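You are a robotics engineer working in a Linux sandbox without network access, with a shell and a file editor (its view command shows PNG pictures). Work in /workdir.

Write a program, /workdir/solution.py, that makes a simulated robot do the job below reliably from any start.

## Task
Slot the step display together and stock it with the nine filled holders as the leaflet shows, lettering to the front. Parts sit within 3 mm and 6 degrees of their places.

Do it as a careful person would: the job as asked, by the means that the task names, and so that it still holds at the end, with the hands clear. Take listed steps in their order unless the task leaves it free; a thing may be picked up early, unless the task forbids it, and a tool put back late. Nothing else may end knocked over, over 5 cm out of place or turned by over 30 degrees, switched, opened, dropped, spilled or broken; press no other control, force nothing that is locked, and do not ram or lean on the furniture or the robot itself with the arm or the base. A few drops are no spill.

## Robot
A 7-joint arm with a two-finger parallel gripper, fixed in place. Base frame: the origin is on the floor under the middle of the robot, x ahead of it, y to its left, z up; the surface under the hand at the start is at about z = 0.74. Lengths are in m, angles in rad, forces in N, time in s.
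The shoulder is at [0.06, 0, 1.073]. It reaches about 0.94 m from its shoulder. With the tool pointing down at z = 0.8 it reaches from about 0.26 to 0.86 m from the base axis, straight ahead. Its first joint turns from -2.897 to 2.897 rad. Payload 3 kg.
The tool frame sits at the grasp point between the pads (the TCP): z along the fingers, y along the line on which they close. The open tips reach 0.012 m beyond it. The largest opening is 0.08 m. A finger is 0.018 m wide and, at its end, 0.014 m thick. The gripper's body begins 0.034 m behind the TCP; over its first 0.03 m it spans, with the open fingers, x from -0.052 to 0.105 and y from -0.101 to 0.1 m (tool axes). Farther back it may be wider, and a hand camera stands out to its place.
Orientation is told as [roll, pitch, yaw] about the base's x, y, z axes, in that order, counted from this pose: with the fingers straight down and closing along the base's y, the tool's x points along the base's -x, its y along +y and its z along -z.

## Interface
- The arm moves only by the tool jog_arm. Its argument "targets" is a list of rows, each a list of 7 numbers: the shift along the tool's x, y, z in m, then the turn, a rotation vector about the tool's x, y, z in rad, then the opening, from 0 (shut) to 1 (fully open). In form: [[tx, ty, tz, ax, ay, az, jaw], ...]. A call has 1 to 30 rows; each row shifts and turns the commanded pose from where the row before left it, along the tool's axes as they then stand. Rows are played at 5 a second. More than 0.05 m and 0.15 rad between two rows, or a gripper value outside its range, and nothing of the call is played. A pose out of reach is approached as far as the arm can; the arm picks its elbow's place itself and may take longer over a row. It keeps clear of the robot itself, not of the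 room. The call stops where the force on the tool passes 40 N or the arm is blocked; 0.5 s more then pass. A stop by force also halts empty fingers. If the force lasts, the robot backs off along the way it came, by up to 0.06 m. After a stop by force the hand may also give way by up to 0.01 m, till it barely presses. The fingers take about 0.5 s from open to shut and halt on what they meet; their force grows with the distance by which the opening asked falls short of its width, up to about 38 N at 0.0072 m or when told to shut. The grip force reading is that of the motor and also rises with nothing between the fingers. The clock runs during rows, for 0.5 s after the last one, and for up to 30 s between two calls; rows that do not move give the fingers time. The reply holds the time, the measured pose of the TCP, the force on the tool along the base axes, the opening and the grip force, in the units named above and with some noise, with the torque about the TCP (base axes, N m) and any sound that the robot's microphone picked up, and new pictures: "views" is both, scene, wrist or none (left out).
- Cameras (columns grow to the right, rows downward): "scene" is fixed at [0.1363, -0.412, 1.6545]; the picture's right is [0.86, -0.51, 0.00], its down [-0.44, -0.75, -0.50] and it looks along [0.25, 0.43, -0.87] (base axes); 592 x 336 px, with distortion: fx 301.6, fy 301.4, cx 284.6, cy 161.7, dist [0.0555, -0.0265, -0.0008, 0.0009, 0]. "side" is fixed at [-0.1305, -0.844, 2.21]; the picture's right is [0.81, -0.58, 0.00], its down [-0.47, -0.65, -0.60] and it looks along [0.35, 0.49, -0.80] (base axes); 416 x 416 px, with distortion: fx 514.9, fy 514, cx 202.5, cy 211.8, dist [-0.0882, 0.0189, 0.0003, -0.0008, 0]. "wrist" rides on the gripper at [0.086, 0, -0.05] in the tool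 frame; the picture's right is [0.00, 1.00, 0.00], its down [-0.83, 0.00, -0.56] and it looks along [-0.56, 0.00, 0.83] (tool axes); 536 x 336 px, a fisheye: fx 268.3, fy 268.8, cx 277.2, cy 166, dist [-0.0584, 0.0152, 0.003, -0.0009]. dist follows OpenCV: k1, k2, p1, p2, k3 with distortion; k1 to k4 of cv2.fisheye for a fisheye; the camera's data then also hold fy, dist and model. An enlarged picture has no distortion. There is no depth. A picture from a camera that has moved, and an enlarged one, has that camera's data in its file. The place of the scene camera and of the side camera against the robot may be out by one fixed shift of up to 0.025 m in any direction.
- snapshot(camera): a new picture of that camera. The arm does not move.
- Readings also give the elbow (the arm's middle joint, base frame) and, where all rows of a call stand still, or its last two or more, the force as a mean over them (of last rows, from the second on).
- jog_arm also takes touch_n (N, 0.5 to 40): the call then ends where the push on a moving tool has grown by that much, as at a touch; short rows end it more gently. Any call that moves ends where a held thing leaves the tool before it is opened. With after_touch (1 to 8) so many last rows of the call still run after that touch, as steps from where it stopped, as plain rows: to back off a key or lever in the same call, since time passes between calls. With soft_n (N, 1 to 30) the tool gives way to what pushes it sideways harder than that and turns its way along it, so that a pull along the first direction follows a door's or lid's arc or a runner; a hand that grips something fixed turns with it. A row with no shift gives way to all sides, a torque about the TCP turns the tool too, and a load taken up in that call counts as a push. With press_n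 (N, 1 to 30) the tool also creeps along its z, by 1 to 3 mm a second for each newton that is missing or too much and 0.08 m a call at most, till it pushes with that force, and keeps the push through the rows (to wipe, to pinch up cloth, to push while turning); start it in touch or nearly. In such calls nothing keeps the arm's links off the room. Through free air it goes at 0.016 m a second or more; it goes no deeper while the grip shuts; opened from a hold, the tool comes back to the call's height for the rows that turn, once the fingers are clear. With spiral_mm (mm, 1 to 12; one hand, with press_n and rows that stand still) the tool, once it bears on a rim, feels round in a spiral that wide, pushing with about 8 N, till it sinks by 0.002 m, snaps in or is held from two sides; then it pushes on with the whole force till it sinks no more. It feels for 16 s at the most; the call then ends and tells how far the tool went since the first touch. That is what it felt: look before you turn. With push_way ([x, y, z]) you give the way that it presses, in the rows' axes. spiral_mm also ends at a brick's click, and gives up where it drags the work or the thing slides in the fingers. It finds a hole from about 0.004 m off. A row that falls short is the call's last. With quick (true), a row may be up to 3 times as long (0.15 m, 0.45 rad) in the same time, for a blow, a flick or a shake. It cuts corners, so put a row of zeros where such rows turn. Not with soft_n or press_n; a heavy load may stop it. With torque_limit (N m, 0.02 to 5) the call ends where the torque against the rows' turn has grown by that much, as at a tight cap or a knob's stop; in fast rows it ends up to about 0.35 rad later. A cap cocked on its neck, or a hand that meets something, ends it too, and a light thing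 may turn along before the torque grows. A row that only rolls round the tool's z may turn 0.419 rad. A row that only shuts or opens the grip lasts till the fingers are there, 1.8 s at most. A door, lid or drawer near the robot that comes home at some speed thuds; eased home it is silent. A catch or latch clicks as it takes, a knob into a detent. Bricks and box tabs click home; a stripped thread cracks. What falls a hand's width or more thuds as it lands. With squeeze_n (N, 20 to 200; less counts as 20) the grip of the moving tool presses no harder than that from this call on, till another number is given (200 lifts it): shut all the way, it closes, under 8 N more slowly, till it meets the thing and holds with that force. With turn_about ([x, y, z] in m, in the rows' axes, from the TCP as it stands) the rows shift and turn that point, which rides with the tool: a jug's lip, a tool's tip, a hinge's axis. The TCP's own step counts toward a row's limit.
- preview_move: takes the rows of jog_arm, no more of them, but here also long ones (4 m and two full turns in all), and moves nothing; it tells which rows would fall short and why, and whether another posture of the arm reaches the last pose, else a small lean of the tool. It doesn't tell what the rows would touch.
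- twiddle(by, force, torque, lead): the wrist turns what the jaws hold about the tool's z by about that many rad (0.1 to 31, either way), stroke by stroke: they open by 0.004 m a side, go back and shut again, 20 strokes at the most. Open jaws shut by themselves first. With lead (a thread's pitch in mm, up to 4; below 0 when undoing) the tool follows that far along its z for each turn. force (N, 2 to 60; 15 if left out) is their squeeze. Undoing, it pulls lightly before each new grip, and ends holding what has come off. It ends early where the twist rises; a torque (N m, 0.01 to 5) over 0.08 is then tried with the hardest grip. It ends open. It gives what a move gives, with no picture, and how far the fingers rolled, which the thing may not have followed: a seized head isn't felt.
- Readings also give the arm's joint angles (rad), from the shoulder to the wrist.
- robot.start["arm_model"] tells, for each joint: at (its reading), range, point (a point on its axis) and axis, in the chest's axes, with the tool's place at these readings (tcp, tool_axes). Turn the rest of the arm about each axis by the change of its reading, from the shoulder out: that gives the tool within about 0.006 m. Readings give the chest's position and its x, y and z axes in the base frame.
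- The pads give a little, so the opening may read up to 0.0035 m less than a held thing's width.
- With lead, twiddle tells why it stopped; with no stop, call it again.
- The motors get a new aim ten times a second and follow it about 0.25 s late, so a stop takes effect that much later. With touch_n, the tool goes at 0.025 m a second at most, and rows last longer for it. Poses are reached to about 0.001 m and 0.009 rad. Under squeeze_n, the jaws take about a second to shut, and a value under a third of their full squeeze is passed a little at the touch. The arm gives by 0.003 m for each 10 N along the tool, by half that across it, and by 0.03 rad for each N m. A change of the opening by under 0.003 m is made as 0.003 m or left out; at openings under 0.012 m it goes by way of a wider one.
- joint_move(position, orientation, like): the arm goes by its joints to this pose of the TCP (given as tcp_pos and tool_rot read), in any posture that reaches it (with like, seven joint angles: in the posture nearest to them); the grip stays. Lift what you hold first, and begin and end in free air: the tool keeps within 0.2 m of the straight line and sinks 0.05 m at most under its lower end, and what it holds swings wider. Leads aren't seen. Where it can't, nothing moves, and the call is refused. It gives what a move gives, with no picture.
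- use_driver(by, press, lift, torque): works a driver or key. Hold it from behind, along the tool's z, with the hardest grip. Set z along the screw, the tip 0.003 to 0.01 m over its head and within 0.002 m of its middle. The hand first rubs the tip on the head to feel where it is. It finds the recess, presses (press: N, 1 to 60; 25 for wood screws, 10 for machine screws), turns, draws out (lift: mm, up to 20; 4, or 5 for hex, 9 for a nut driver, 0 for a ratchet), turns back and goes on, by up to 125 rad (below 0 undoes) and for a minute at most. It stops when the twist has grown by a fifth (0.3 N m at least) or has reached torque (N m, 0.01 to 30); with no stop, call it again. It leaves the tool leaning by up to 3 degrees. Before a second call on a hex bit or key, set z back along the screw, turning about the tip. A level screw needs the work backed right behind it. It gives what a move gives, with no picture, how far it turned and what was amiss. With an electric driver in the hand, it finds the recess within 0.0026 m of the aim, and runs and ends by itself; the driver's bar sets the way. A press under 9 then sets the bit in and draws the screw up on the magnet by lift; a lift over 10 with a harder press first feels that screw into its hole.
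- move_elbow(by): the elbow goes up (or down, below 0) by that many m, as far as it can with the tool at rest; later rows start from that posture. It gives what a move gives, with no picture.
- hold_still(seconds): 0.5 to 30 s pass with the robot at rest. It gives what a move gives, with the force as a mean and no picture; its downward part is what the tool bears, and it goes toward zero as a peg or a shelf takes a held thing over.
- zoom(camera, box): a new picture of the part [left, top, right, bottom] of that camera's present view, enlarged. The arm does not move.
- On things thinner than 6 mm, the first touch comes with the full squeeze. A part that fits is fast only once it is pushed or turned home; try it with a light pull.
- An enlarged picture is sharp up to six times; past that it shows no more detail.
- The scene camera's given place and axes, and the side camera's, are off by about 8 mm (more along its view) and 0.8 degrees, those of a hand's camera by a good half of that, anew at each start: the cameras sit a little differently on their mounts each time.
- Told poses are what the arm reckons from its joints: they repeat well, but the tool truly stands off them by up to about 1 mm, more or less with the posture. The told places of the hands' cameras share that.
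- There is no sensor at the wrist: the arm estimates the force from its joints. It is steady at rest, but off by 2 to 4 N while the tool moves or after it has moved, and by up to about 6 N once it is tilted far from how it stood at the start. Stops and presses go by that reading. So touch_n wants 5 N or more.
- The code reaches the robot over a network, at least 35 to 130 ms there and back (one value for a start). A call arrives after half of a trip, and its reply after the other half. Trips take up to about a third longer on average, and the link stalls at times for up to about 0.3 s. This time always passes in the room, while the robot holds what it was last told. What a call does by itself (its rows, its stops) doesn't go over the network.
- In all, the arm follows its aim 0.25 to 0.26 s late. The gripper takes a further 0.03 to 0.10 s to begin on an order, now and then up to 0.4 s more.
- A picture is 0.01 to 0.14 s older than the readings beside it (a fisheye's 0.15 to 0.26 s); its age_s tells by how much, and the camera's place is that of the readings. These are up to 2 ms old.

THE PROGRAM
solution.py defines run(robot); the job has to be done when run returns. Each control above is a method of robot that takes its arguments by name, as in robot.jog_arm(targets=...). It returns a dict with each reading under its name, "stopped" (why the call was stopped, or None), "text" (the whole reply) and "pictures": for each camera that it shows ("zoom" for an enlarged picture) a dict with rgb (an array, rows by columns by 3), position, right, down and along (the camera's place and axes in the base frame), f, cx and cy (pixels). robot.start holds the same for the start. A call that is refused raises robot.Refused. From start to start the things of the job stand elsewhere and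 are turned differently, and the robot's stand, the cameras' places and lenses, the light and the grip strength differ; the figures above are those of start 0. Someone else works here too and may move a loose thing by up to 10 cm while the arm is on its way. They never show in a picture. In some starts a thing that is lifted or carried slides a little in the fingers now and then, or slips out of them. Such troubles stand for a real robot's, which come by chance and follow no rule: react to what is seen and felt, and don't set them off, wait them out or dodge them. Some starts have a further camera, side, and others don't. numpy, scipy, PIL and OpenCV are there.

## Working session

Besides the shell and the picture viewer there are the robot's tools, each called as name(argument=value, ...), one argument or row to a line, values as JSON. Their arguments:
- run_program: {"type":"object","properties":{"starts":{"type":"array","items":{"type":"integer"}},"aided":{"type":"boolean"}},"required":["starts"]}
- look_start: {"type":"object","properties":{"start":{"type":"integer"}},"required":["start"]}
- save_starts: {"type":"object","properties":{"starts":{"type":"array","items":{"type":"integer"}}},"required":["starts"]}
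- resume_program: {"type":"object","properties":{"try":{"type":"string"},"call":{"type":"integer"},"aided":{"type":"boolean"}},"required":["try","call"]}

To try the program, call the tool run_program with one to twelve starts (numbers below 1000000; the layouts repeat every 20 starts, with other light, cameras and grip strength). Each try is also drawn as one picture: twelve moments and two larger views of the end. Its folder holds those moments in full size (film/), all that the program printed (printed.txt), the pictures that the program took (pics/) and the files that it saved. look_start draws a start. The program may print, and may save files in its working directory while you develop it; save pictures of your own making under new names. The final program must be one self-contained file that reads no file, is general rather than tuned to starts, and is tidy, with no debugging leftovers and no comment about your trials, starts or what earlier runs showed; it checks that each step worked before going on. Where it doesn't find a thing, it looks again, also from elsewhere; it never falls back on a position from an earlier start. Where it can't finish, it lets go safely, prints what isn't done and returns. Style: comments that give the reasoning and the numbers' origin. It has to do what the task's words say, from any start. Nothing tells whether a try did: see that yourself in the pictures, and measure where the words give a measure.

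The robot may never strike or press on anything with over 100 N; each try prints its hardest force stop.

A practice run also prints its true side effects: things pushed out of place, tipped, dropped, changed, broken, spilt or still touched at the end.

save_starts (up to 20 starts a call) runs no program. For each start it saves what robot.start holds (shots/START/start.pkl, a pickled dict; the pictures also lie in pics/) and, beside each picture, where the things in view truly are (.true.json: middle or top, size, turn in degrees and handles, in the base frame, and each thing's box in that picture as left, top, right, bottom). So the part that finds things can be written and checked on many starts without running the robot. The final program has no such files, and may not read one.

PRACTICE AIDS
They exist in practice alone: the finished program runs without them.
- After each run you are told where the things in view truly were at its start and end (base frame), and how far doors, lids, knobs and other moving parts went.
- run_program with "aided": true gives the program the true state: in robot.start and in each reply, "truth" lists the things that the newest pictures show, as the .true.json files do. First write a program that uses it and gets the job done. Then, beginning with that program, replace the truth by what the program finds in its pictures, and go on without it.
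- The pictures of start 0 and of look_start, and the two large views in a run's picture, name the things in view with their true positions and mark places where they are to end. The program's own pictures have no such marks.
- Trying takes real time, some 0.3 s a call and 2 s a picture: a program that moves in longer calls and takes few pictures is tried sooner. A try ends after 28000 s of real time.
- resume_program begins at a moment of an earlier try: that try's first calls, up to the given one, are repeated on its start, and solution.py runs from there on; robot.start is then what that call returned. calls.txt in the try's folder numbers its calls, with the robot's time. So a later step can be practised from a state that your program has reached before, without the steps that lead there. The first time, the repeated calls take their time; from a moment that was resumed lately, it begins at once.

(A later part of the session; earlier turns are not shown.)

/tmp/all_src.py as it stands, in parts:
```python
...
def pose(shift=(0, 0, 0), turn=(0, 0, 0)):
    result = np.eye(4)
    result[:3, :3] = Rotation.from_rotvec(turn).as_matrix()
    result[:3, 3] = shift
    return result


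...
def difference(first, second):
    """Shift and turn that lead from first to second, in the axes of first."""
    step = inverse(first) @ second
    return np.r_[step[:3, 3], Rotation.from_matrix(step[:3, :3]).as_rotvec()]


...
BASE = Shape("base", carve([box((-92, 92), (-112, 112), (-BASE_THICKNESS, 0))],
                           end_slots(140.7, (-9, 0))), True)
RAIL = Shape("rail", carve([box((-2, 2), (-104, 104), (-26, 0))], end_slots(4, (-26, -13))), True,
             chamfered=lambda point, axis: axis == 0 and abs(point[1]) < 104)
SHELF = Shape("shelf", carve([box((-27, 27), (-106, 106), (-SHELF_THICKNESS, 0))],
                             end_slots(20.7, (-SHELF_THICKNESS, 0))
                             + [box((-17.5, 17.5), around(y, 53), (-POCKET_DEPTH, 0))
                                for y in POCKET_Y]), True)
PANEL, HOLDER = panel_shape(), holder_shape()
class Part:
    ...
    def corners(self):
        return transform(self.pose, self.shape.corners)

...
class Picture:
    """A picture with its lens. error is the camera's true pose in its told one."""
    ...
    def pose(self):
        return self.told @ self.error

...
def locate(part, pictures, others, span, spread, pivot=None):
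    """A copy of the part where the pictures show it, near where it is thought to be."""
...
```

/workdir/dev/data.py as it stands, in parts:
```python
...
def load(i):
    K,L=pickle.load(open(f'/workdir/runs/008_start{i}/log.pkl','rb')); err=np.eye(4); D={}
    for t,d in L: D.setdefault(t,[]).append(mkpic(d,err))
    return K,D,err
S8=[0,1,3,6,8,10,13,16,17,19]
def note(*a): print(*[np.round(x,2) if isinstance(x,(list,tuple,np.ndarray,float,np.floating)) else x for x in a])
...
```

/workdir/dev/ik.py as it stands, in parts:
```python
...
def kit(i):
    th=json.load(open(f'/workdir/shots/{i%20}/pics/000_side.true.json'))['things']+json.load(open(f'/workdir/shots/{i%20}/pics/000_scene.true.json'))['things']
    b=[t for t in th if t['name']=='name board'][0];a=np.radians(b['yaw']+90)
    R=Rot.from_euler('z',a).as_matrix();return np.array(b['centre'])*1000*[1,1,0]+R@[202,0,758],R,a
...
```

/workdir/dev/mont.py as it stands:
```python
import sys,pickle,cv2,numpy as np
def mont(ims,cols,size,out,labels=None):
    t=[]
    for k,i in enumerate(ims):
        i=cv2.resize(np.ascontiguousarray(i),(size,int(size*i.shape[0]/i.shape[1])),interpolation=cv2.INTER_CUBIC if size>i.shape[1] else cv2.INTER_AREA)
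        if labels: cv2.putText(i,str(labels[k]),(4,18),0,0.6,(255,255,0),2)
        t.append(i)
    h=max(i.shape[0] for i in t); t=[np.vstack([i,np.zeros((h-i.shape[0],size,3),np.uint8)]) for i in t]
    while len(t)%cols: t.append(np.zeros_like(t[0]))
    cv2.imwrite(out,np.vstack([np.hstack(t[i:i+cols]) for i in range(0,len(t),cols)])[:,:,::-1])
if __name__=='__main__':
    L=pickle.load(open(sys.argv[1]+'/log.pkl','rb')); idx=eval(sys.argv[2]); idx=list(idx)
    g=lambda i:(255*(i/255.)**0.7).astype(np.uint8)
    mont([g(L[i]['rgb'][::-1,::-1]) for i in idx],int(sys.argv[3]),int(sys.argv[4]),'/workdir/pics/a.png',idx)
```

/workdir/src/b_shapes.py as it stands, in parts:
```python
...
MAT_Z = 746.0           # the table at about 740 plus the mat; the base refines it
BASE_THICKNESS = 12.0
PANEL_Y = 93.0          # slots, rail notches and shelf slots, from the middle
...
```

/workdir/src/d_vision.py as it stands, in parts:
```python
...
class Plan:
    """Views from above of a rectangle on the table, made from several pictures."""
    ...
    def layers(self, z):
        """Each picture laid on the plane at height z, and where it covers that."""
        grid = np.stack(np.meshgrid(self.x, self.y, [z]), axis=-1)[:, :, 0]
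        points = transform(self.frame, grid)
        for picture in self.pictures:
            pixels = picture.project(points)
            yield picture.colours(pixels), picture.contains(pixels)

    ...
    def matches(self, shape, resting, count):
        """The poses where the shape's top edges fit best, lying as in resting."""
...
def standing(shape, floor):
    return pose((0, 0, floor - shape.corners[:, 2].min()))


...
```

View /workdir/pics/m1.png

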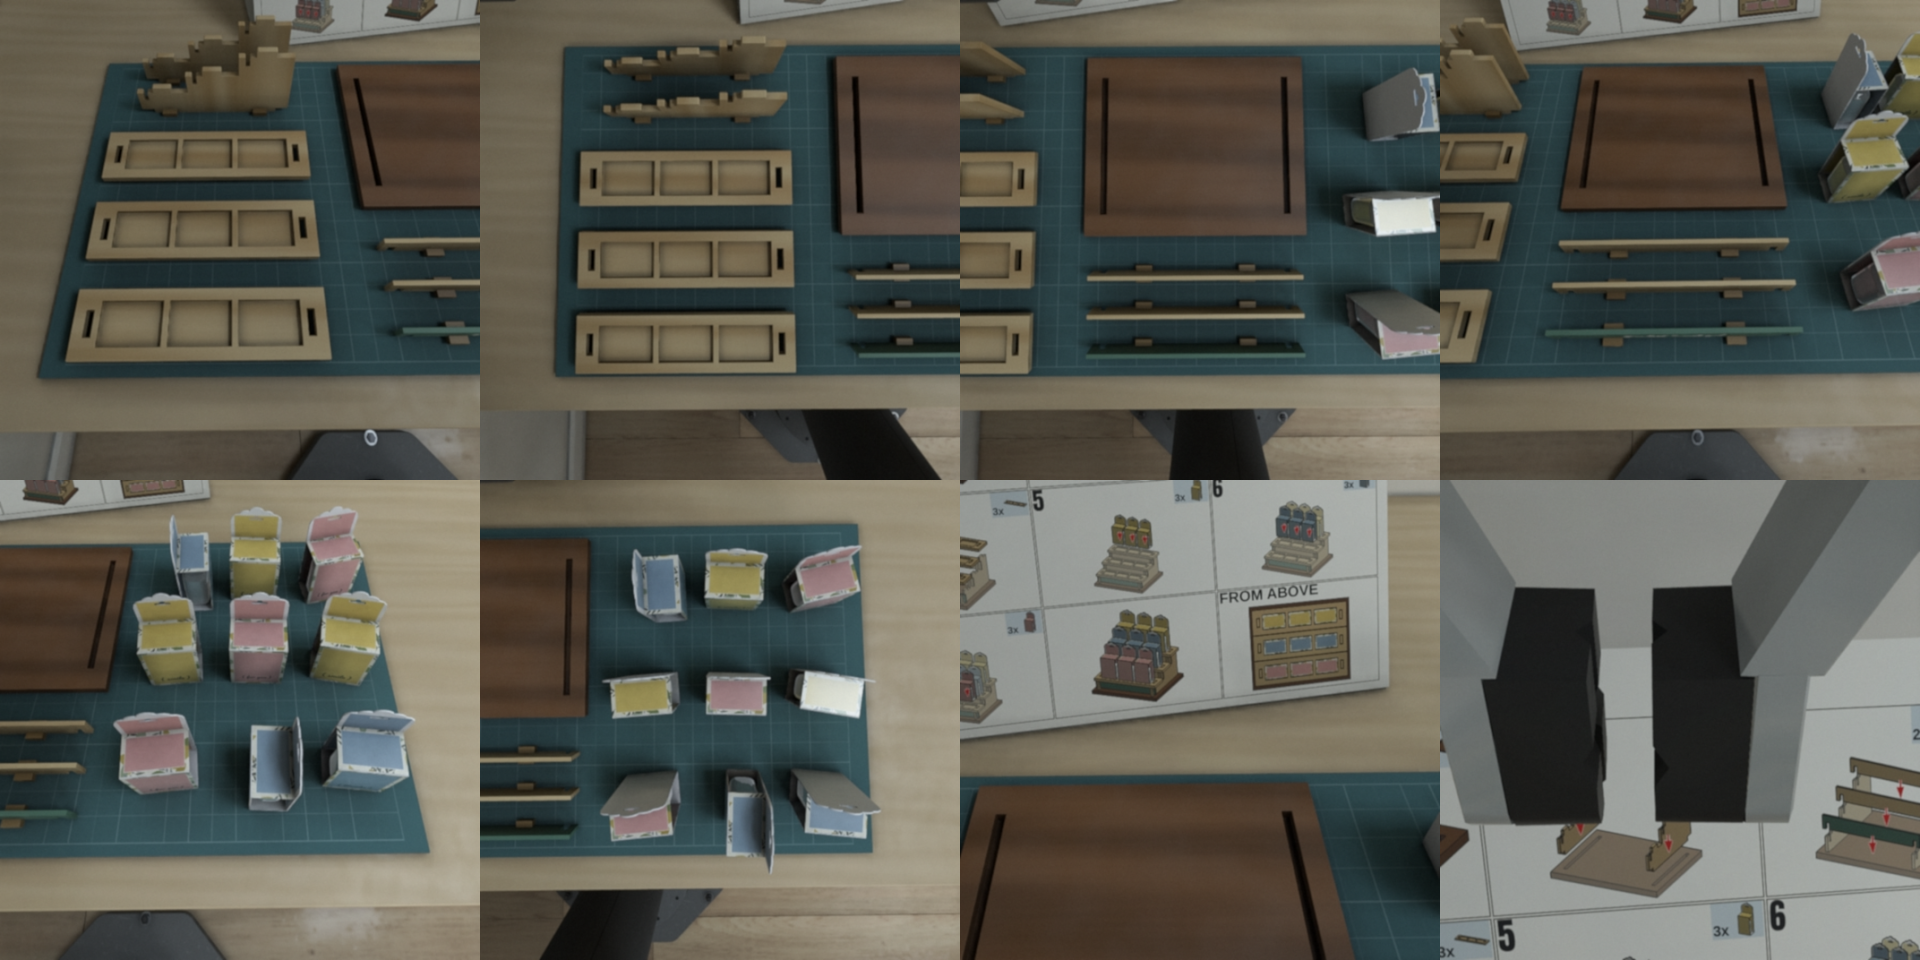

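View /workdir/pics/m2.png

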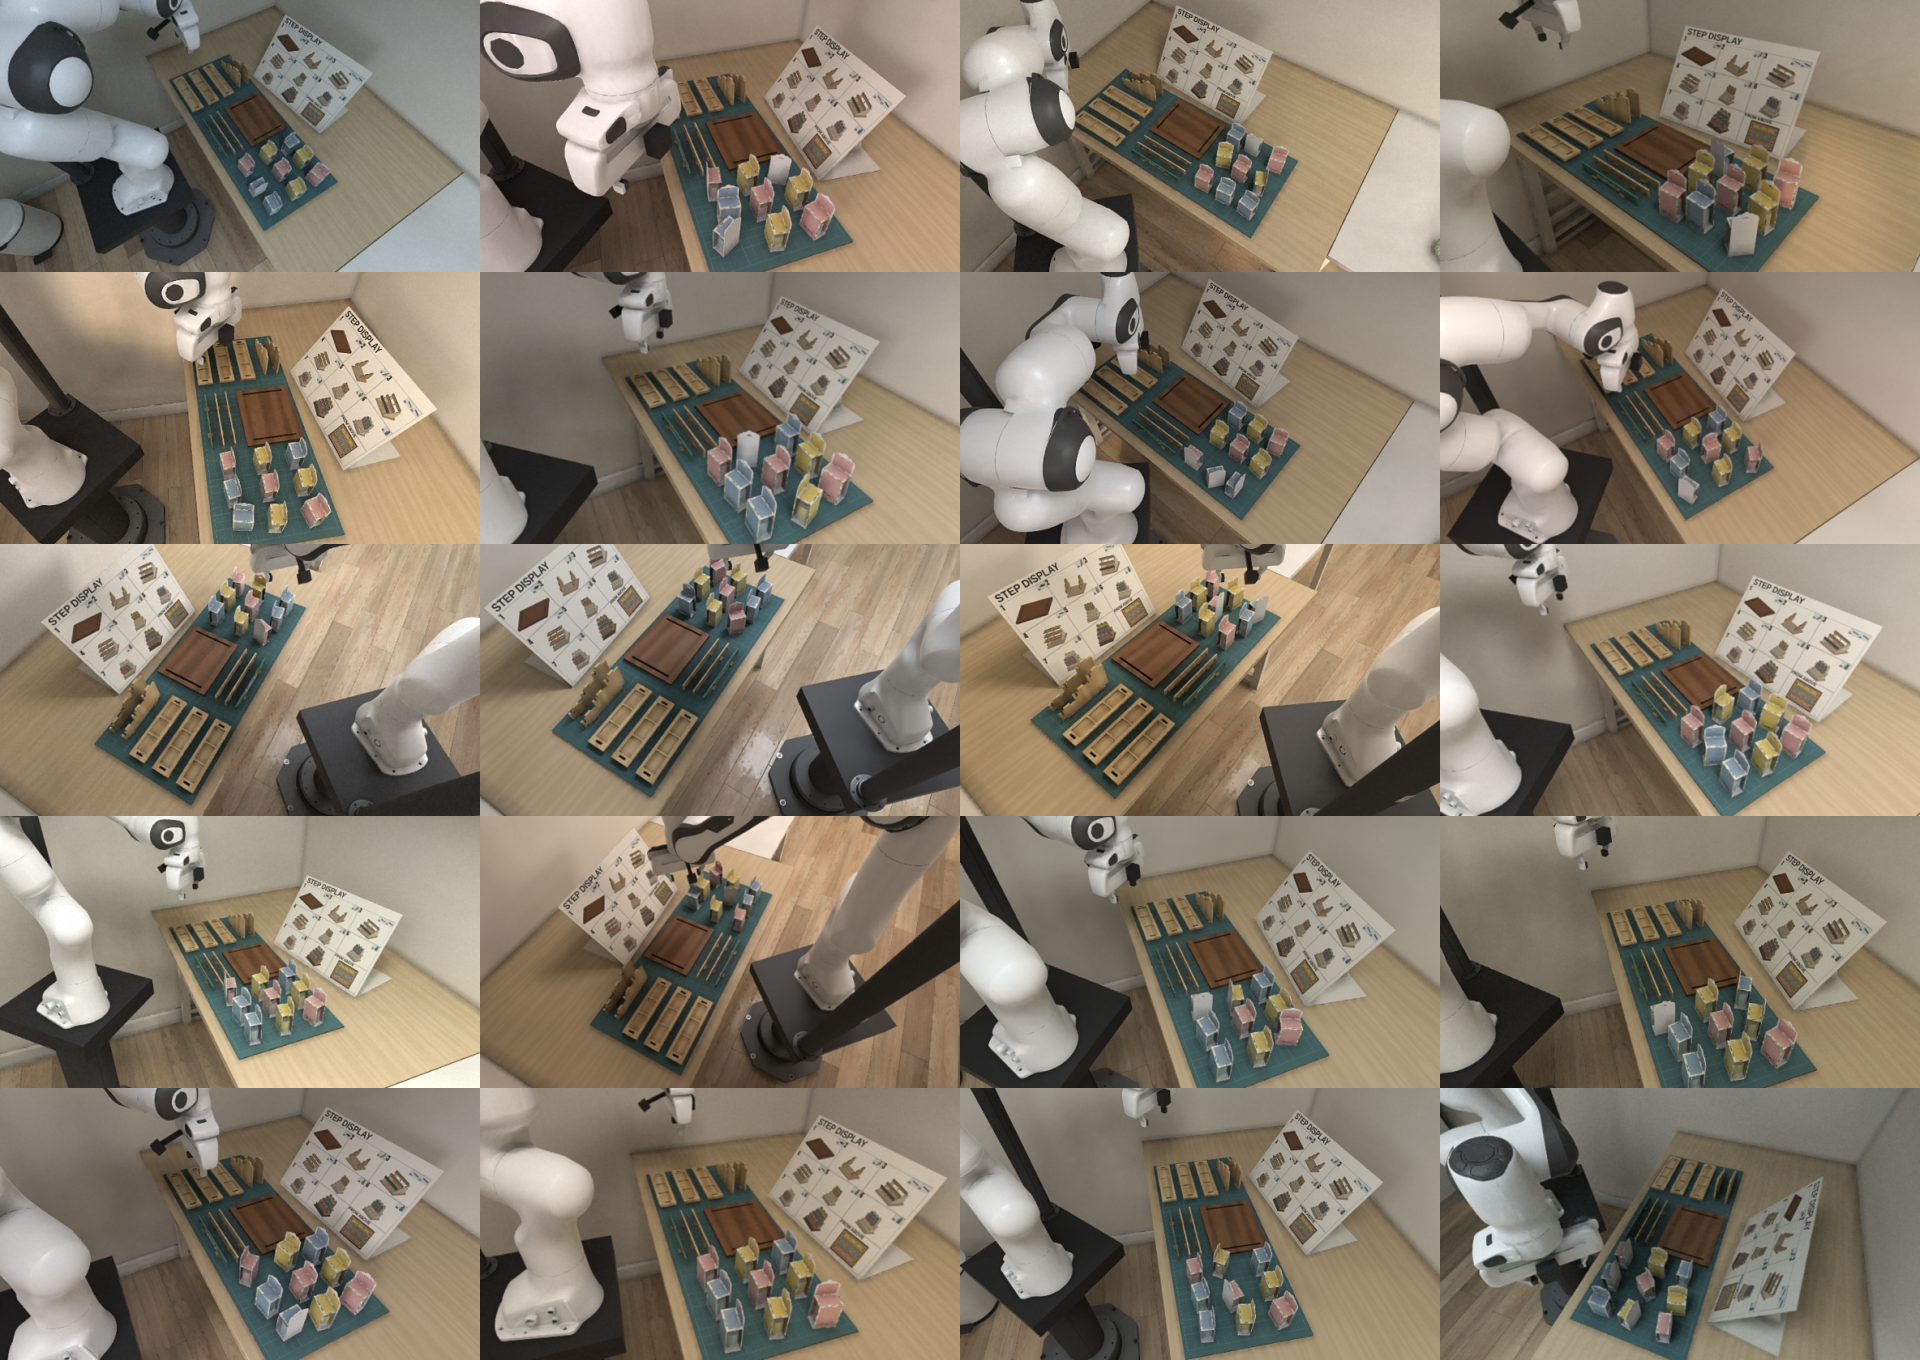

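```bash
cd /workdir && cat >> src/d_vision.py <<'E'
def find_mat(pictures):
    """The frame of the teal cutting mat (x away from the robot), or None."""
    plan = Plan(pictures, np.eye(4), (2200, 2200), 8.0)
    teal = False
    for colours, covered in plan.layers(MAT_Z):
        red, green, blue = np.moveaxis(colours + 4, -1, 0)
        teal = teal | covered & (green > 1.22 * red) & (blue > 1.18 * red) & (blue < 1.35 * green)
    teal = cv2.morphologyEx(teal.astype(np.uint8), cv2.MORPH_OPEN, np.ones((2, 2)))
    # The parts on it cut the mat into strips.
    count, labels = cv2.connectedComponents(cv2.dilate(teal, np.ones((7, 7))))
    areas = np.bincount(labels[teal > 0], minlength=count)
    if areas.max() * plan.cell ** 2 < 0.15 * np.prod(MAT_SIZE):
        return None
    rows, columns = np.nonzero((labels == areas.argmax()) & (teal > 0))
    middle, sides, degrees = cv2.minAreaRect(np.c_[plan.x[columns], plan.y[rows]].astype(np.float32))
    yaw = np.radians(degrees + 90 * (sides[0] > sides[1]))
    yaw += np.pi * (np.cos(yaw - np.arctan2(middle[1], middle[0])) < 0)
    note("mat", sorted(sides), areas.max() * plan.cell ** 2 / np.prod(MAT_SIZE))  #D
    return pose((*middle, MAT_Z), (0, 0, yaw))


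E
sed -i 's/^BASE_THICKNESS = 12.0/MAT_SIZE = (360.0, 800.0)\nBASE_THICKNESS = 12.0/' src/b_shapes.py
cat > /tmp/t1.py <<'E'
import sys; sys.path.insert(0,'/workdir/dev')
from data import *
from ik import kit
for i in range(20):
    s=pickle.load(open(f'/workdir/shots/{i}/start.pkl','rb')); o,R,a=kit(i); K=pose(o,(0,0,a))
    for names in (['scene'],['side'],['scene','wrist','side']):
        m=find_mat([Picture(s['pictures'][n],np.eye(4)) for n in names])
        print(i,names,None if m is None else difference(K,m)[[0,1,5]])
E
python3 /tmp/t1.py | paste - - - - - - | sed "s/'//g; s/  */ /g"
```

```text
mat [333.22 793.07] 0.37	0 [scene] [-76.78 11.42 0.02]	mat [328. 800.] 0.32	0 [side] [-80. 18. -0.]	mat [360. 808.] 0.6	0 [scene, wrist, side] [-64. 14. -0.]
mat [333.75 588.31] 0.17	1 [scene] [-40.78 -77.78 0. ]	mat [328.1 780.65] 0.23	1 [side] [-43.61 7.07 0. ]	mat [345.07 825.9 ] 0.43	1 [scene, wrist, side] [-46.44 12.73 0. ]
mat [322.44 588.31] 0.22	2 [scene] [ -81.79 -101.82 0. ]	mat [328.1 797.62] 0.35	2 [side] [-67.65 2.83 0. ]	mat [343.37 799.95] 0.53	2 [scene, wrist, side] [-72.42 2.8 -0.01]
mat [329.99 588.83] 0.16	3 [scene] [-54.83 -86.25 0.01]	mat [328. 800.] 0.21	3 [side] [-66. 58. -0.]	mat [344. 840.] 0.5	3 [scene, wrist, side] [-58. 38. -0.]
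mat [333.75 588.31] 0.22	4 [scene] [ -40.07 -112.43 0. ]	mat [335.46 602.69] 0.17	4 [side] [ -15.27 -101.29 -0.01]	mat [367.02 804.18] 0.43	4 [scene, wrist, side] [-30.03 -4.19 -0.01]
mat [330.94 601.5 ] 0.2	5 [scene] [-70.28 -84.45 -0.01]	5 [side] None	mat [356.38 808.93] 0.46	5 [scene, wrist, side] [-57.75 2.83 0. ]	mat [333.75 667.51] 0.25
6 [scene] [-54.21 -72.83 0. ]	mat [328.1 791.96] 0.32	6 [side] [-57.04 -4.95 0. ]	mat [333.75 803.27] 0.48	6 [scene, wrist, side] [-54.21 -4.95 0. ]	mat [333.75 605.28] 0.17
7 [scene] [-30.88 -57.98 0. ]	mat [328.1 791.96] 0.29	7 [side] [-39.37 7.07 0. ]	mat [362.04 791.96] 0.5	7 [scene, wrist, side] [-45.02 7.07 0. ]	mat [333.75 803.27] 0.3
8 [scene] [-76.13 -5.66 0. ]	mat [336.71 602.74] 0.18	8 [side] [-57.68 -96.27 -0.01]	mat [362.04 803.27] 0.48	8 [scene, wrist, side] [-61.99 -5.66 0. ]	mat [333.75 791.96] 0.3
9 [scene] [-40.78 -9.9 0. ]	mat [333.75 791.96] 0.36	9 [side] [-57.75 -21.21 0. ]	mat [350.72 803.27] 0.6	9 [scene, wrist, side] [-49.26 -15.56 0. ]	10 [scene] None
10 [side] None	mat [337.01 602.69] 0.23	10 [scene, wrist, side] [ -51.46 -112.53 -0.01]	mat [328.1 593.97] 0.19	11 [scene] [-43.61 -89.1 0. ]	mat [329.75 601.26] 0.16
11 [side] [-24.43 -80.1 -0.01]	mat [362.04 803.27] 0.4	11 [scene, wrist, side] [-37.95 15.56 0. ]	mat [333.75 599.63] 0.19	12 [scene] [-35.83 -79.9 0. ]	12 [side] None
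mat [350.72 803.27] 0.42	12 [scene, wrist, side] [-44.32 10.61 0. ]	mat [325.46 555.22] 0.15	13 [scene] [ -68.37 -117.07 0.02]	mat [333.75 791.96] 0.32	13 [side] [-59.87 0.71 0. ]
mat [350.72 791.96] 0.41	13 [scene, wrist, side] [-57.04 0.71 0. ]	mat [328.1 786.3] 0.26	14 [scene] [-68.36 3.54 0. ]	mat [322.44 588.31] 0.19	14 [side] [-54.21 -89.8 0. ]
mat [339.41 791.96] 0.41	14 [scene, wrist, side] [-62.7 6.36 0. ]	mat [333.75 593.97] 0.22	15 [scene] [ -69.06 -110.31 0. ]	mat [333.75 599.63] 0.2	15 [side] [-46.44 -96.17 0. ]
mat [356.38 808.93] 0.47	15 [scene, wrist, side] [-57.75 -2.83 0. ]	mat [344.09 836.8 ] 0.26	16 [scene] [-24. 38.09 -0.02]	mat [328. 592.] 0.17	16 [side] [-20. -66. 0.]
mat [368. 840.] 0.47	16 [scene, wrist, side] [-32. 34. -0.]	mat [344. 632.] 0.2	17 [scene] [-32. -70. -0.]	mat [328. 784.] 0.22	17 [side] [-40. -2. -0.]
mat [367.31 857.13] 0.52	17 [scene, wrist, side] [-45.94 32.44 -0.01]	mat [328.1 774.99] 0.31	18 [scene] [-33.71 8.49 0. ]	mat [328.1 588.31] 0.19	18 [side] [-45.02 -90.51 0. ]
mat [345.07 803.27] 0.48	18 [scene, wrist, side] [-42.19 -0. 0. ]	mat [328.1 780.65] 0.34	19 [scene] [-51.39 0.71 0. ]	mat [333.75 797.62] 0.39	19 [side] [-59.87 3.54 0. ]
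mat [339.41 797.62] 0.51	19 [scene, wrist, side] [-57.04 3.54 0. ]				
```

```bash
cd /workdir && sed -i 's/cv2.dilate(teal, np.ones((7, 7)))/cv2.dilate(teal, np.ones((15, 15)))/; s/< 0.15 \* np.prod(MAT_SIZE)/< 0.08 * np.prod(MAT_SIZE)/' src/d_vision.py && python3 /tmp/t1.py | grep -c None; cat > /tmp/t2.py <<'E'
import sys,time; sys.path.insert(0,'/workdir/dev')
from data import *
cal=pickle.load(open('/tmp/cal.pkl','rb'))
for i in S8[:5]:
    K,D,err=load(i); B,e=cal[i]; err[:]=e
    if (B[:3,0]@K[:3,0])<0: B=B@pose(turn=(0,0,np.pi))
    floor=B[2,3]-12
    plan=Plan(D['survey'],B@pose((-70,0,0)),(480,920),2.0)
    print('start',i,floor)
    for shape,rest,n in ((SHELF,standing(SHELF,floor+8),5),(RAIL,standing(RAIL,floor),7),(PANEL,standing(PANEL,floor),5),(HOLDER,standing(HOLDER,floor),13)):
        t=time.time(); ms=plan.matches(shape,rest,n)
        print(shape.name,round(time.time()-t,1),' | '.join('%.2f %d %d %d'%(m.support,*difference(B,m.pose)[:2],np.degrees(difference(B,m.pose)[5])) for m in ms))
E
python3 /tmp/t2.py
```

```text
1
start 0 744.6223064935152
shelf 0.8 0.77 -114 268 0 | 0.77 -34 268 0 | 0.76 -194 268 0 | 0.51 -34 253 0 | 0.51 -114 256 0
rail 0.5 0.85 -166 0 0 | 0.85 -130 0 0 | 0.75 -202 0 0 | 0.44 -114 296 90 | 0.42 -168 112 1 | 0.39 -114 352 90 | 0.37 -88 352 90
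side panel 1.9 0.51 31 262 -88 | 0.34 78 262 -88 | 0.30 -220 270 -92 | 0.29 -180 282 -94 | 0.29 -220 233 92
holder 0.2 0.78 -68 -180 5 | 0.75 -68 -262 0 | 0.74 -168 -180 5 | 0.73 29 -198 91 | 0.72 30 -262 -7 | 0.70 -68 -344 -7 | 0.70 -168 -344 -7 | 0.63 -174 -268 -89 | 0.62 32 -344 15 | 0.53 -66 338 -84 | 0.51 -76 -332 -104 | 0.51 -104 338 -94 | 0.50 -208 262 0
start 1 744.4687956921459
shelf 0.7 0.77 -193 268 0 | 0.77 -113 268 0 | 0.77 -33 268 0 | 0.51 -33 255 0 | 0.51 -113 256 0
rail 0.5 0.85 -129 0 0 | 0.84 -165 0 0 | 0.71 -201 0 0 | 0.56 -171 266 0 | 0.53 -93 266 0 | 0.51 -15 266 0 | 0.49 -115 296 90
side panel 1.8 0.46 32 262 -88 | 0.32 -159 -3 -85 | 0.32 -127 8 -86 | 0.32 -125 -5 -86 | 0.32 -127 18 -86
holder 0.3 0.77 -157 -169 168 | 0.77 -68 -179 5 | 0.76 -149 -259 81 | 0.74 -178 -318 -63 | 0.73 -67 -262 0 | 0.67 26 -177 -120 | 0.66 30 -262 -7 | 0.63 14 -179 -28 | 0.62 -68 -344 -12 | 0.61 -57 264 178 | 0.61 -125 264 178 | 0.60 16 -260 -2 | 0.60 -119 337 -84
start 3 745.0156198789197
shelf 0.7 0.78 -113 268 0 | 0.78 -34 268 0 | 0.77 -193 268 0 | 0.51 -113 256 0 | 0.51 -33 256 0
rail 0.5 0.86 -129 0 0 | 0.86 -165 0 0 | 0.77 -201 0 0 | 0.46 -113 296 90 | 0.44 -167 116 1 | 0.43 -99 295 90 | 0.39 -223 43 0
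side panel 1.8 0.54 32 262 -88 | 0.34 78 262 -88 | 0.29 -83 266 86 | 0.28 -83 212 -86 | 0.28 -83 252 86
holder 0.2 0.84 -67 -180 5 | 0.79 -167 -180 5 | 0.78 -151 -246 0 | 0.77 -68 -262 0 | 0.75 32 -262 -2 | 0.69 -67 -344 -12 | 0.69 -135 -246 178 | 0.69 -147 -344 -130 | 0.66 -145 -256 81 | 0.58 32 -344 15 | 0.56 -75 -332 -104 | 0.52 -103 340 -89 | 0.51 -201 338 -84
start 6 744.7575593264961
shelf 0.7 0.77 -114 268 0 | 0.77 -34 268 0 | 0.76 -194 268 0 | 0.51 -34 254 0 | 0.51 -114 256 0
rail 0.5 0.85 -130 0 0 | 0.85 -166 0 0 | 0.73 -202 0 0 | 0.47 -114 296 90 | 0.43 151 99 173 | 0.42 149 81 173 | 0.41 -224 -138 0
side panel 1.7 0.52 32 262 -88 | 0.32 -220 262 -92 | 0.31 77 261 -90 | 0.30 -84 251 86 | 0.29 -56 -240 0
holder 0.2 0.83 29 -179 0 | 0.81 -180 -168 178 | 0.78 -70 -180 0 | 0.75 -68 -262 -2 | 0.73 30 -262 -7 | 0.68 -70 -342 168 | 0.63 32 -344 15 | 0.62 -172 -322 -89 | 0.62 -188 -260 -125 | 0.52 -76 -332 -104 | 0.52 -160 -332 -171 | 0.51 5 -181 178 | 0.51 38 -168 -84
start 8 745.2432740919282
shelf 0.7 0.77 -194 268 0 | 0.77 -34 267 0 | 0.77 -114 268 0 | 0.51 -114 255 0 | 0.50 -34 255 0
rail 0.5 0.85 -166 0 0 | 0.84 -130 0 0 | 0.74 -202 0 0 | 0.45 -116 296 90 | 0.44 -168 110 1 | 0.38 -116 351 90 | 0.37 -214 264 0
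side panel 1.7 0.45 31 262 -88 | 0.35 -60 280 -90 | 0.35 -130 270 -86 | 0.35 -130 280 -86 | 0.33 -60 263 -90
holder 0.3 0.82 32 -179 0 | 0.78 -68 -179 5 | 0.75 -168 -262 10 | 0.73 -68 -261 0 | 0.71 -162 -251 -84 | 0.70 32 -262 -7 | 0.69 -168 -344 -7 | 0.67 -150 -184 71 | 0.66 -48 -338 -94 | 0.53 -138 -179 163 | 0.51 -68 340 -89 | 0.51 6 -182 178 | 0.50 30 -344 -166
```

```bash
cd /workdir && cat > /tmp/t2.py <<'E'
import sys,time; sys.path.insert(0,'/workdir/dev')
from data import *
cal=pickle.load(open('/tmp/cal.pkl','rb'))
def overlap(a,b,margin=0):
    ra,rb=(cv2.minAreaRect(p.corners[:,:2].astype(np.float32)) for p in (a,b))
    ra=(ra[0],(max(ra[1][0]+2*margin,1),max(ra[1][1]+2*margin,1)),ra[2])
    return cv2.rotatedRectangleIntersection(ra,rb)[0]!=0
def f(m): d=difference(B,m.pose); return '%.2f %.1f %.1f %.1f %.1f'%(m.support,*d[:3],np.degrees(d[5]))
for i in S8:
    K,D,err=load(i); B,e=cal[i]; err[:]=e
    if (B[:3,0]@K[:3,0])<0: B=B@pose(turn=(0,0,np.pi))
    floor=B[2,3]-12; P=D['survey']
    plan=Plan(P,B@pose((-70,0,0)),(480,920),2.0)
    print('start',i,floor); found=[Part(BASE,B)]
    for shape,rest,n in ((SHELF,standing(SHELF,floor+8),3),(RAIL,standing(RAIL,floor),3),(PANEL,standing(PANEL,floor),2),(HOLDER,standing(HOLDER,floor),9)):
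        t=time.time(); ms=plan.matches(shape,rest,300); out=[]
        for m in ms:
            if any(overlap(m,o,-1) for o in found): continue
            ways=[m] if shape is not HOLDER else [m,Part(shape,m.pose@pose(turn=(0,0,np.pi)))]
            fits=sorted([locate(w,P,found,(3,3,0,0,0,.04),(5,5,1,.01,.01,.1)) for w in ways],key=lambda x:-x.support)
            out.append('%.2f '%m.support+f(fits[0])+(' (%.2f)'%fits[1].support if len(fits)>1 else ''))
            if len(out)<=n: found.append(fits[0])
            if len(out)>=n+2: break
        print(shape.name,round(time.time()-t,1),' | '.join(out))
E
python3 /tmp/t2.py
```

```text
start 0 744.6223064935152
shelf 3.0 0.77 0.79 -114.3 268.0 5.5 0.1 | 0.77 0.89 -34.3 267.9 5.6 0.1 | 0.76 0.85 -194.2 268.0 5.3 0.0 | 0.26 0.22 -226.1 -2.1 6.4 0.0 | 0.25 0.22 -226.1 29.2 6.4 0.1
rail 2.6 0.85 0.77 -166.0 -0.2 13.9 0.1 | 0.85 0.70 -130.0 -0.1 14.5 0.1 | 0.75 0.75 -202.0 -0.1 14.0 0.0 | 0.35 0.46 -220.7 -116.9 15.8 0.0 | 0.35 0.47 -220.7 -103.5 15.8 0.0
side panel 3.2 0.51 0.76 33.0 262.0 -3.5 -90.0 | 0.34 0.73 77.9 262.0 -3.6 -90.0 | 0.26 0.27 -120.7 -291.0 -3.6 177.5 | 0.26 0.25 -175.5 -289.1 -3.5 177.5
holder 7.6 0.78 0.64 -66.7 -180.4 -12.1 4.0 (0.57) | 0.75 0.66 -66.9 -262.0 -11.5 -1.9 (0.65) | 0.74 0.64 -167.1 -180.3 -12.5 5.5 (0.52) | 0.73 0.63 30.4 -197.5 -12.5 93.3 (0.48) | 0.72 0.73 32.9 -262.2 -11.8 -3.0 (0.66) | 0.70 0.72 -67.3 -344.0 -11.6 -10.3 (0.62) | 0.70 0.69 -167.1 -344.2 -12.5 -5.9 (0.55) | 0.63 0.60 -174.1 -269.4 -12.0 -92.0 (0.53) | 0.62 0.66 32.7 -344.3 -11.4 11.9 (0.61) | 0.41 0.41 -26.7 -264.9 -12.3 0.2 (0.37) | 0.38 0.14 -104.9 -388.9 -10.8 88.2 (0.13)
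start 1 744.4687956921459
shelf 2.6 0.77 0.88 -193.6 267.9 5.7 -0.0 | 0.77 0.83 -113.7 267.9 5.6 -0.0 | 0.77 0.82 -33.7 267.9 5.6 -0.0 | 0.23 0.20 -225.8 -8.2 3.0 -0.0 | 0.22 0.19 -225.8 -30.6 2.7 -0.1
rail 2.7 0.85 0.67 -130.0 -0.0 14.5 -0.2 | 0.84 0.77 -166.0 -0.0 14.4 -0.2 | 0.71 0.72 -201.9 -0.0 14.1 -0.2 | 0.31 0.41 -221.1 -196.4 13.8 -0.0 | 0.31 0.41 -221.1 -177.6 13.7 -0.0
side panel 3.8 0.46 0.77 33.4 262.0 -3.4 -90.2 | 0.28 0.25 -101.0 -281.4 -4.4 -5.1 | 0.28 0.33 -29.9 -241.1 -3.1 -2.4 | 0.27 0.32 -18.5 -241.6 -3.2 -2.5
holder 8.6 0.77 0.66 -157.1 -170.3 -11.8 167.5 (0.53) | 0.77 0.71 -67.2 -180.3 -11.6 4.2 (0.65) | 0.74 0.67 -177.4 -318.8 -11.8 -62.7 (0.58) | 0.67 0.65 25.2 -179.0 -11.4 -120.5 (0.47) | 0.66 0.72 32.4 -262.4 -11.3 -3.4 (0.64) | 0.62 0.77 -67.6 -344.2 -11.8 -10.0 (0.73) | 0.53 0.72 32.6 -344.7 -12.1 11.8 (0.67) | 0.42 0.40 -157.6 -257.3 -13.0 -97.5 (0.39) | 0.41 0.33 -248.3 -301.4 -12.0 -0.1 (0.30) | 0.40 0.13 -172.4 389.1 -12.2 -92.7 (0.11) | 0.39 0.26 -207.0 -386.9 -13.1 90.9 (0.20)
start 3 745.0156198789197
shelf 3.4 0.78 0.77 -114.1 268.0 5.0 -0.0 | 0.78 0.89 -34.0 267.9 5.2 -0.0 | 0.77 0.85 -194.1 268.0 4.8 0.0 | 0.25 0.22 -226.1 -1.2 6.5 0.1 | 0.24 0.34 -188.6 -0.1 5.6 0.2
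rail 2.9 0.86 0.70 -129.9 -0.2 14.1 0.1 | 0.86 0.72 -165.9 -0.1 13.8 0.1 | 0.77 0.71 -201.9 -0.0 13.6 0.1 | 0.39 0.44 -221.4 43.8 15.9 0.1 | 0.37 0.41 -221.1 -84.5 16.2 0.1
side panel 4.2 0.54 0.76 33.3 261.6 -3.6 -90.1 | 0.34 0.69 78.3 261.9 -3.6 -90.1 | 0.28 0.27 -21.0 -239.4 -2.9 -179.9 | 0.27 0.26 -4.4 -239.5 -3.1 179.6
holder 9.4 0.84 0.65 -66.6 -180.5 -11.9 3.8 (0.58) | 0.79 0.62 -166.9 -180.3 -12.0 5.3 (0.50) | 0.78 0.74 -151.9 -244.8 -12.0 -0.6 (0.51) | 0.77 0.70 -66.8 -262.0 -11.2 -1.7 (0.68) | 0.75 0.66 33.1 -262.4 -11.2 -2.7 (0.62) | 0.69 0.76 -66.6 -344.3 -11.6 -10.3 (0.66) | 0.69 0.73 -149.3 -345.0 -11.4 -130.8 (0.64) | 0.58 0.70 33.3 -344.2 -11.0 11.9 (0.64) | 0.51 0.66 26.1 -174.4 -11.6 166.8 (0.44) | 0.44 0.42 -26.1 -264.3 -11.5 0.3 (0.37) | 0.39 0.14 -140.9 389.6 -11.7 -88.9 (0.12)
start 6 744.7575593264961
shelf 3.1 0.77 0.78 -113.8 268.0 4.9 -0.1 | 0.77 0.87 -33.7 268.0 5.1 -0.1 | 0.76 0.89 -193.8 268.1 4.6 -0.1 | 0.27 0.24 -226.3 -8.1 5.8 -0.1 | 0.26 0.25 -226.3 0.5 5.8 -0.1
rail 2.7 0.85 0.70 -130.1 0.0 14.0 -0.2 | 0.85 0.74 -166.1 -0.1 13.7 -0.2 | 0.73 0.70 -202.1 -0.1 13.7 -0.2 | 0.43 0.27 150.5 104.6 13.7 173.3 | 0.42 0.27 147.8 81.2 13.7 173.6
side panel 3.6 0.52 0.75 33.5 262.0 -4.0 -90.2 | 0.31 0.73 78.5 262.2 -4.2 -90.3 | 0.29 0.33 -55.1 -238.4 -2.7 -0.3 | 0.27 0.41 -81.3 -243.3 -3.8 0.7
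holder 9.1 0.83 0.69 32.5 -180.1 -11.6 0.8 (0.62) | 0.81 0.62 -181.4 -167.1 -11.9 -177.5 (0.53) | 0.78 0.64 -67.1 -180.1 -11.7 4.1 (0.55) | 0.75 0.70 -67.5 -261.8 -11.3 -2.0 (0.69) | 0.73 0.75 32.0 -262.1 -11.3 -3.1 (0.68) | 0.68 0.75 -67.9 -343.8 -11.5 -10.2 (0.65) | 0.63 0.67 32.2 -344.2 -11.5 12.0 (0.62) | 0.62 0.63 -172.7 -323.5 -11.7 -88.7 (0.56) | 0.62 0.72 -188.4 -261.8 -11.7 -127.3 (0.64) | 0.47 0.49 -26.4 -264.6 -11.4 0.1 (0.46) | 0.42 0.18 -257.6 -252.3 -12.1 44.4 (0.15)
start 8 745.2432740919282
shelf 2.9 0.77 0.76 -194.5 267.9 4.9 0.1 | 0.77 0.83 -34.5 267.9 5.2 0.1 | 0.77 0.77 -114.5 268.0 5.1 0.1 | 0.28 0.19 -225.9 0.1 7.1 0.2 | 0.27 0.19 -225.9 -10.0 7.3 0.1
rail 2.5 0.85 0.68 -165.9 -0.1 14.1 0.3 | 0.84 0.61 -129.9 -0.1 14.1 0.2 | 0.74 0.64 -201.8 -0.0 13.7 0.2 | 0.35 0.32 87.5 -225.1 13.4 1.0 | 0.33 0.35 -221.0 44.1 15.1 0.1
side panel 3.4 0.45 0.72 32.8 261.8 -3.8 -89.8 | 0.29 0.30 -119.6 -237.8 -4.1 -1.4 | 0.27 0.69 77.8 261.8 -4.0 -89.9 | 0.24 0.26 35.5 -203.0 -4.0 -174.1
holder 8.4 0.82 0.61 33.1 -180.6 -12.1 0.9 (0.55) | 0.78 0.60 -66.4 -180.3 -12.3 4.0 (0.56) | 0.70 0.64 33.4 -262.3 -11.7 -2.9 (0.56) | 0.69 0.69 -166.2 -344.3 -12.6 -5.9 (0.55) | 0.67 0.64 -148.5 -183.1 -12.6 68.4 (0.52) | 0.66 0.62 -47.4 -339.5 -11.8 -95.2 (0.61) | 0.50 0.64 33.5 -344.1 -11.9 12.0 (0.60) | 0.43 0.32 -195.0 -264.8 -12.0 -172.1 (0.30) | 0.41 0.28 -49.7 -372.4 -10.5 82.7 (0.14) | 0.38 0.17 -215.1 -186.6 -10.3 1.2 (0.15) | 0.38 0.17 -103.5 -388.7 -12.3 85.6 (0.12)
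start 10 744.8893490894222
shelf 3.0 0.77 0.89 -33.9 268.1 4.8 -0.1 | 0.77 0.83 -194.1 268.1 4.8 0.0 | 0.77 0.86 -114.1 268.1 5.0 -0.0 | 0.28 0.23 -226.1 -1.1 6.6 0.0 | 0.26 0.22 -226.2 -18.2 6.9 0.0
rail 2.4 0.85 0.74 -130.0 0.0 14.0 0.1 | 0.85 0.77 -166.0 0.1 13.7 0.1 | 0.71 0.79 -202.1 0.1 13.7 0.0 | 0.42 0.44 -221.3 -84.7 15.1 0.1 | 0.42 0.44 -221.3 -95.8 15.2 0.1
side panel 3.8 0.48 0.80 33.3 262.0 -4.0 -90.1 | 0.32 0.76 78.2 262.0 -4.0 -90.1 | 0.24 0.30 -112.7 -236.1 -3.6 0.1 | 0.24 0.23 -205.8 -86.2 -3.0 92.9
holder 9.4 0.81 0.69 32.8 -180.3 -11.7 0.7 (0.64) | 0.80 0.67 -66.9 -180.0 -11.9 4.0 (0.58) | 0.78 0.64 -48.5 -250.8 -11.8 -175.6 (0.45) | 0.76 0.80 -167.0 -262.1 -12.1 8.0 (0.57) | 0.75 0.75 -164.6 -333.0 -12.0 160.8 (0.58) | 0.75 0.63 -151.1 -175.1 -11.8 1.2 (0.50) | 0.69 0.71 32.9 -261.9 -11.6 -2.7 (0.61) | 0.67 0.75 -67.0 -343.8 -11.8 -10.1 (0.66) | 0.60 0.72 33.2 -344.1 -11.9 12.0 (0.67) | 0.38 0.14 -105.2 -388.4 -11.8 91.6 (0.14) | 0.37 0.16 93.9 -195.5 -11.6 1.2 (0.15)
start 13 745.5092124988938
shelf 2.9 0.77 0.84 -33.4 268.1 4.8 -0.2 | 0.77 0.80 -113.5 268.2 4.8 -0.1 | 0.75 0.84 -193.6 268.2 4.5 -0.1 | 0.26 0.22 -226.2 -8.0 6.6 -0.1 | 0.25 0.24 -226.3 -17.7 6.8 -0.2
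rail 2.6 0.85 0.71 -166.0 0.1 13.8 -0.2 | 0.85 0.67 -130.0 0.1 14.1 -0.2 | 0.75 0.68 -202.0 0.1 13.9 -0.2 | 0.39 0.41 -221.1 50.2 14.7 -0.1 | 0.38 0.40 -222.4 -92.4 13.7 0.1
side panel 3.7 0.51 0.74 33.8 262.2 -4.2 -90.4 | 0.33 0.70 78.8 262.2 -4.2 -90.5 | 0.24 0.36 -120.3 -238.0 -3.9 -0.2 | 0.24 0.41 -105.8 -238.0 -3.5 179.9
holder 8.4 0.78 0.65 -67.0 -180.0 -11.5 4.0 (0.58) | 0.76 0.75 -168.0 -261.9 -12.7 7.9 (0.53) | 0.74 0.63 -167.3 -179.8 -11.6 5.3 (0.50) | 0.73 0.65 -84.4 -275.3 -12.7 110.3 (0.49) | 0.71 0.60 43.8 -194.7 -11.6 -92.8 (0.56) | 0.70 0.73 -167.9 -344.1 -13.1 -5.9 (0.58) | 0.69 0.76 32.6 -261.6 -11.5 -2.8 (0.70) | 0.68 0.79 -67.8 -343.9 -12.3 -10.0 (0.68) | 0.52 0.65 19.2 -351.8 -12.6 -117.9 (0.58) | 0.39 0.16 -261.6 -254.6 -11.8 44.8 (0.12) | 0.38 0.13 -105.7 -388.4 -12.2 90.1 (0.12)
start 16 744.6034143074896
shelf 2.7 0.78 0.91 -114.0 268.0 5.5 -0.0 | 0.78 0.90 -33.9 268.0 5.6 -0.1 | 0.78 0.85 -193.9 268.1 5.2 -0.0 | 0.27 0.23 -226.0 0.1 7.3 0.0 | 0.26 0.23 -226.1 -28.8 7.5 0.0
rail 2.6 0.85 0.83 -165.9 -0.1 14.3 0.0 | 0.85 0.79 -129.9 -0.0 14.7 0.1 | 0.72 0.82 -201.9 -0.0 14.0 0.0 | 0.43 0.46 -221.2 -89.9 15.5 0.0 | 0.43 0.48 -221.2 -153.8 15.4 0.0
side panel 3.3 0.49 0.80 33.3 262.0 -3.1 -90.0 | 0.28 0.32 -120.0 -237.9 -2.7 -1.6 | 0.27 0.78 78.2 262.0 -3.3 -90.1 | 0.25 0.28 37.2 -202.9 -4.7 -173.9
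holder 8.3 0.83 0.72 32.7 -180.3 -11.5 0.8 (0.66) | 0.79 0.68 -163.9 -161.8 -11.5 127.7 (0.51) | 0.71 0.70 -149.9 -334.6 -11.8 -86.3 (0.63) | 0.70 0.73 -47.7 -163.2 -11.6 13.6 (0.64) | 0.69 0.73 32.9 -262.3 -11.3 -3.2 (0.65) | 0.64 0.77 -67.5 -343.9 -11.6 -10.3 (0.68) | 0.63 0.29 -156.6 -270.5 -12.4 97.6 (0.23) | 0.53 0.72 32.9 -344.4 -11.4 12.0 (0.67) | 0.47 0.26 -81.1 -269.5 -13.2 -102.0 (0.25) | 0.39 0.37 66.0 -263.6 -11.2 179.5 (0.26) | 0.38 0.10 -148.5 -388.3 -12.1 88.8 (0.09)
start 17 744.9126327453954
shelf 2.5 0.77 0.79 -113.7 268.1 5.0 -0.1 | 0.77 0.82 -33.6 268.1 4.7 -0.1 | 0.76 0.86 -193.8 268.0 5.4 -0.0 | 0.26 0.23 -226.4 -10.9 5.5 -0.2 | 0.25 0.29 -188.6 30.5 4.1 179.7
rail 2.1 0.85 0.62 -130.1 -0.2 13.9 -0.2 | 0.84 0.63 -166.1 -0.2 13.8 -0.1 | 0.65 0.63 -202.1 -0.2 14.0 -0.1 | 0.41 0.33 87.1 -248.2 13.8 0.1 | 0.40 0.32 87.1 -230.6 14.0 -0.0
side panel 3.2 0.51 0.71 33.5 261.9 -4.5 -90.3 | 0.31 0.71 78.7 262.3 -4.8 -90.3 | 0.29 0.38 -7.1 -238.2 -1.8 -179.9 | 0.28 0.35 -52.1 -237.7 -4.9 -0.3
holder 8.8 0.81 0.68 32.1 -179.7 -11.1 1.1 (0.64) | 0.77 0.62 -67.4 -179.7 -10.9 4.0 (0.56) | 0.77 0.79 -68.4 -261.6 -11.2 -2.2 (0.71) | 0.75 0.63 -167.9 -179.5 -10.4 4.5 (0.54) | 0.75 0.80 -168.7 -261.6 -11.0 8.0 (0.51) | 0.72 0.78 31.2 -261.6 -11.5 -3.4 (0.72) | 0.68 0.76 -68.4 -343.5 -11.4 -10.1 (0.64) | 0.65 0.75 -168.5 -343.4 -11.1 -5.9 (0.59) | 0.52 0.50 42.7 -358.7 -13.0 84.1 (0.41) | 0.47 0.52 -26.3 -264.8 -11.5 0.2 (0.49) | 0.38 0.15 -106.1 -388.3 -12.0 90.4 (0.13)
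start 19 746.1727250907563
shelf 2.9 0.76 0.77 -195.2 268.0 5.1 0.1 | 0.76 0.84 -35.0 268.1 4.7 0.1 | 0.76 0.77 -115.1 268.1 4.8 0.1 | 0.26 0.19 -226.7 -1.8 6.9 0.2 | 0.25 0.18 -226.8 27.3 6.6 0.2
rail 2.5 0.85 0.63 -166.5 -0.1 14.0 0.3 | 0.85 0.61 -130.4 -0.0 14.0 0.3 | 0.74 0.61 -202.4 0.0 14.1 0.3 | 0.37 0.37 -221.2 -83.8 15.4 0.1 | 0.36 0.28 87.4 -222.5 13.1 0.2
side panel 3.1 0.51 0.72 32.3 261.9 -4.4 -89.9 | 0.27 0.68 77.4 261.9 -4.8 -90.0 | 0.26 0.20 -174.5 -239.4 -4.4 -177.3 | 0.26 0.26 -115.5 -240.7 -4.5 0.5
holder 7.4 0.82 0.63 32.8 -180.2 -12.2 0.5 (0.60) | 0.81 0.62 -52.2 -179.2 -12.0 90.3 (0.46) | 0.77 0.59 -167.1 -180.2 -12.1 5.8 (0.49) | 0.76 0.73 -166.9 -262.6 -12.1 7.8 (0.50) | 0.73 0.62 -57.9 -255.9 -12.1 51.6 (0.60) | 0.71 0.64 -151.4 -344.8 -11.9 91.5 (0.47) | 0.69 0.72 -66.7 -344.0 -12.2 -10.3 (0.64) | 0.63 0.66 33.4 -344.2 -12.3 12.1 (0.61) | 0.61 0.65 42.5 -272.0 -12.8 104.7 (0.44) | 0.40 0.29 -248.9 26.3 -12.3 0.4 (0.23) | 0.38 0.09 -127.5 390.2 -11.7 -86.2 (0.08)
```

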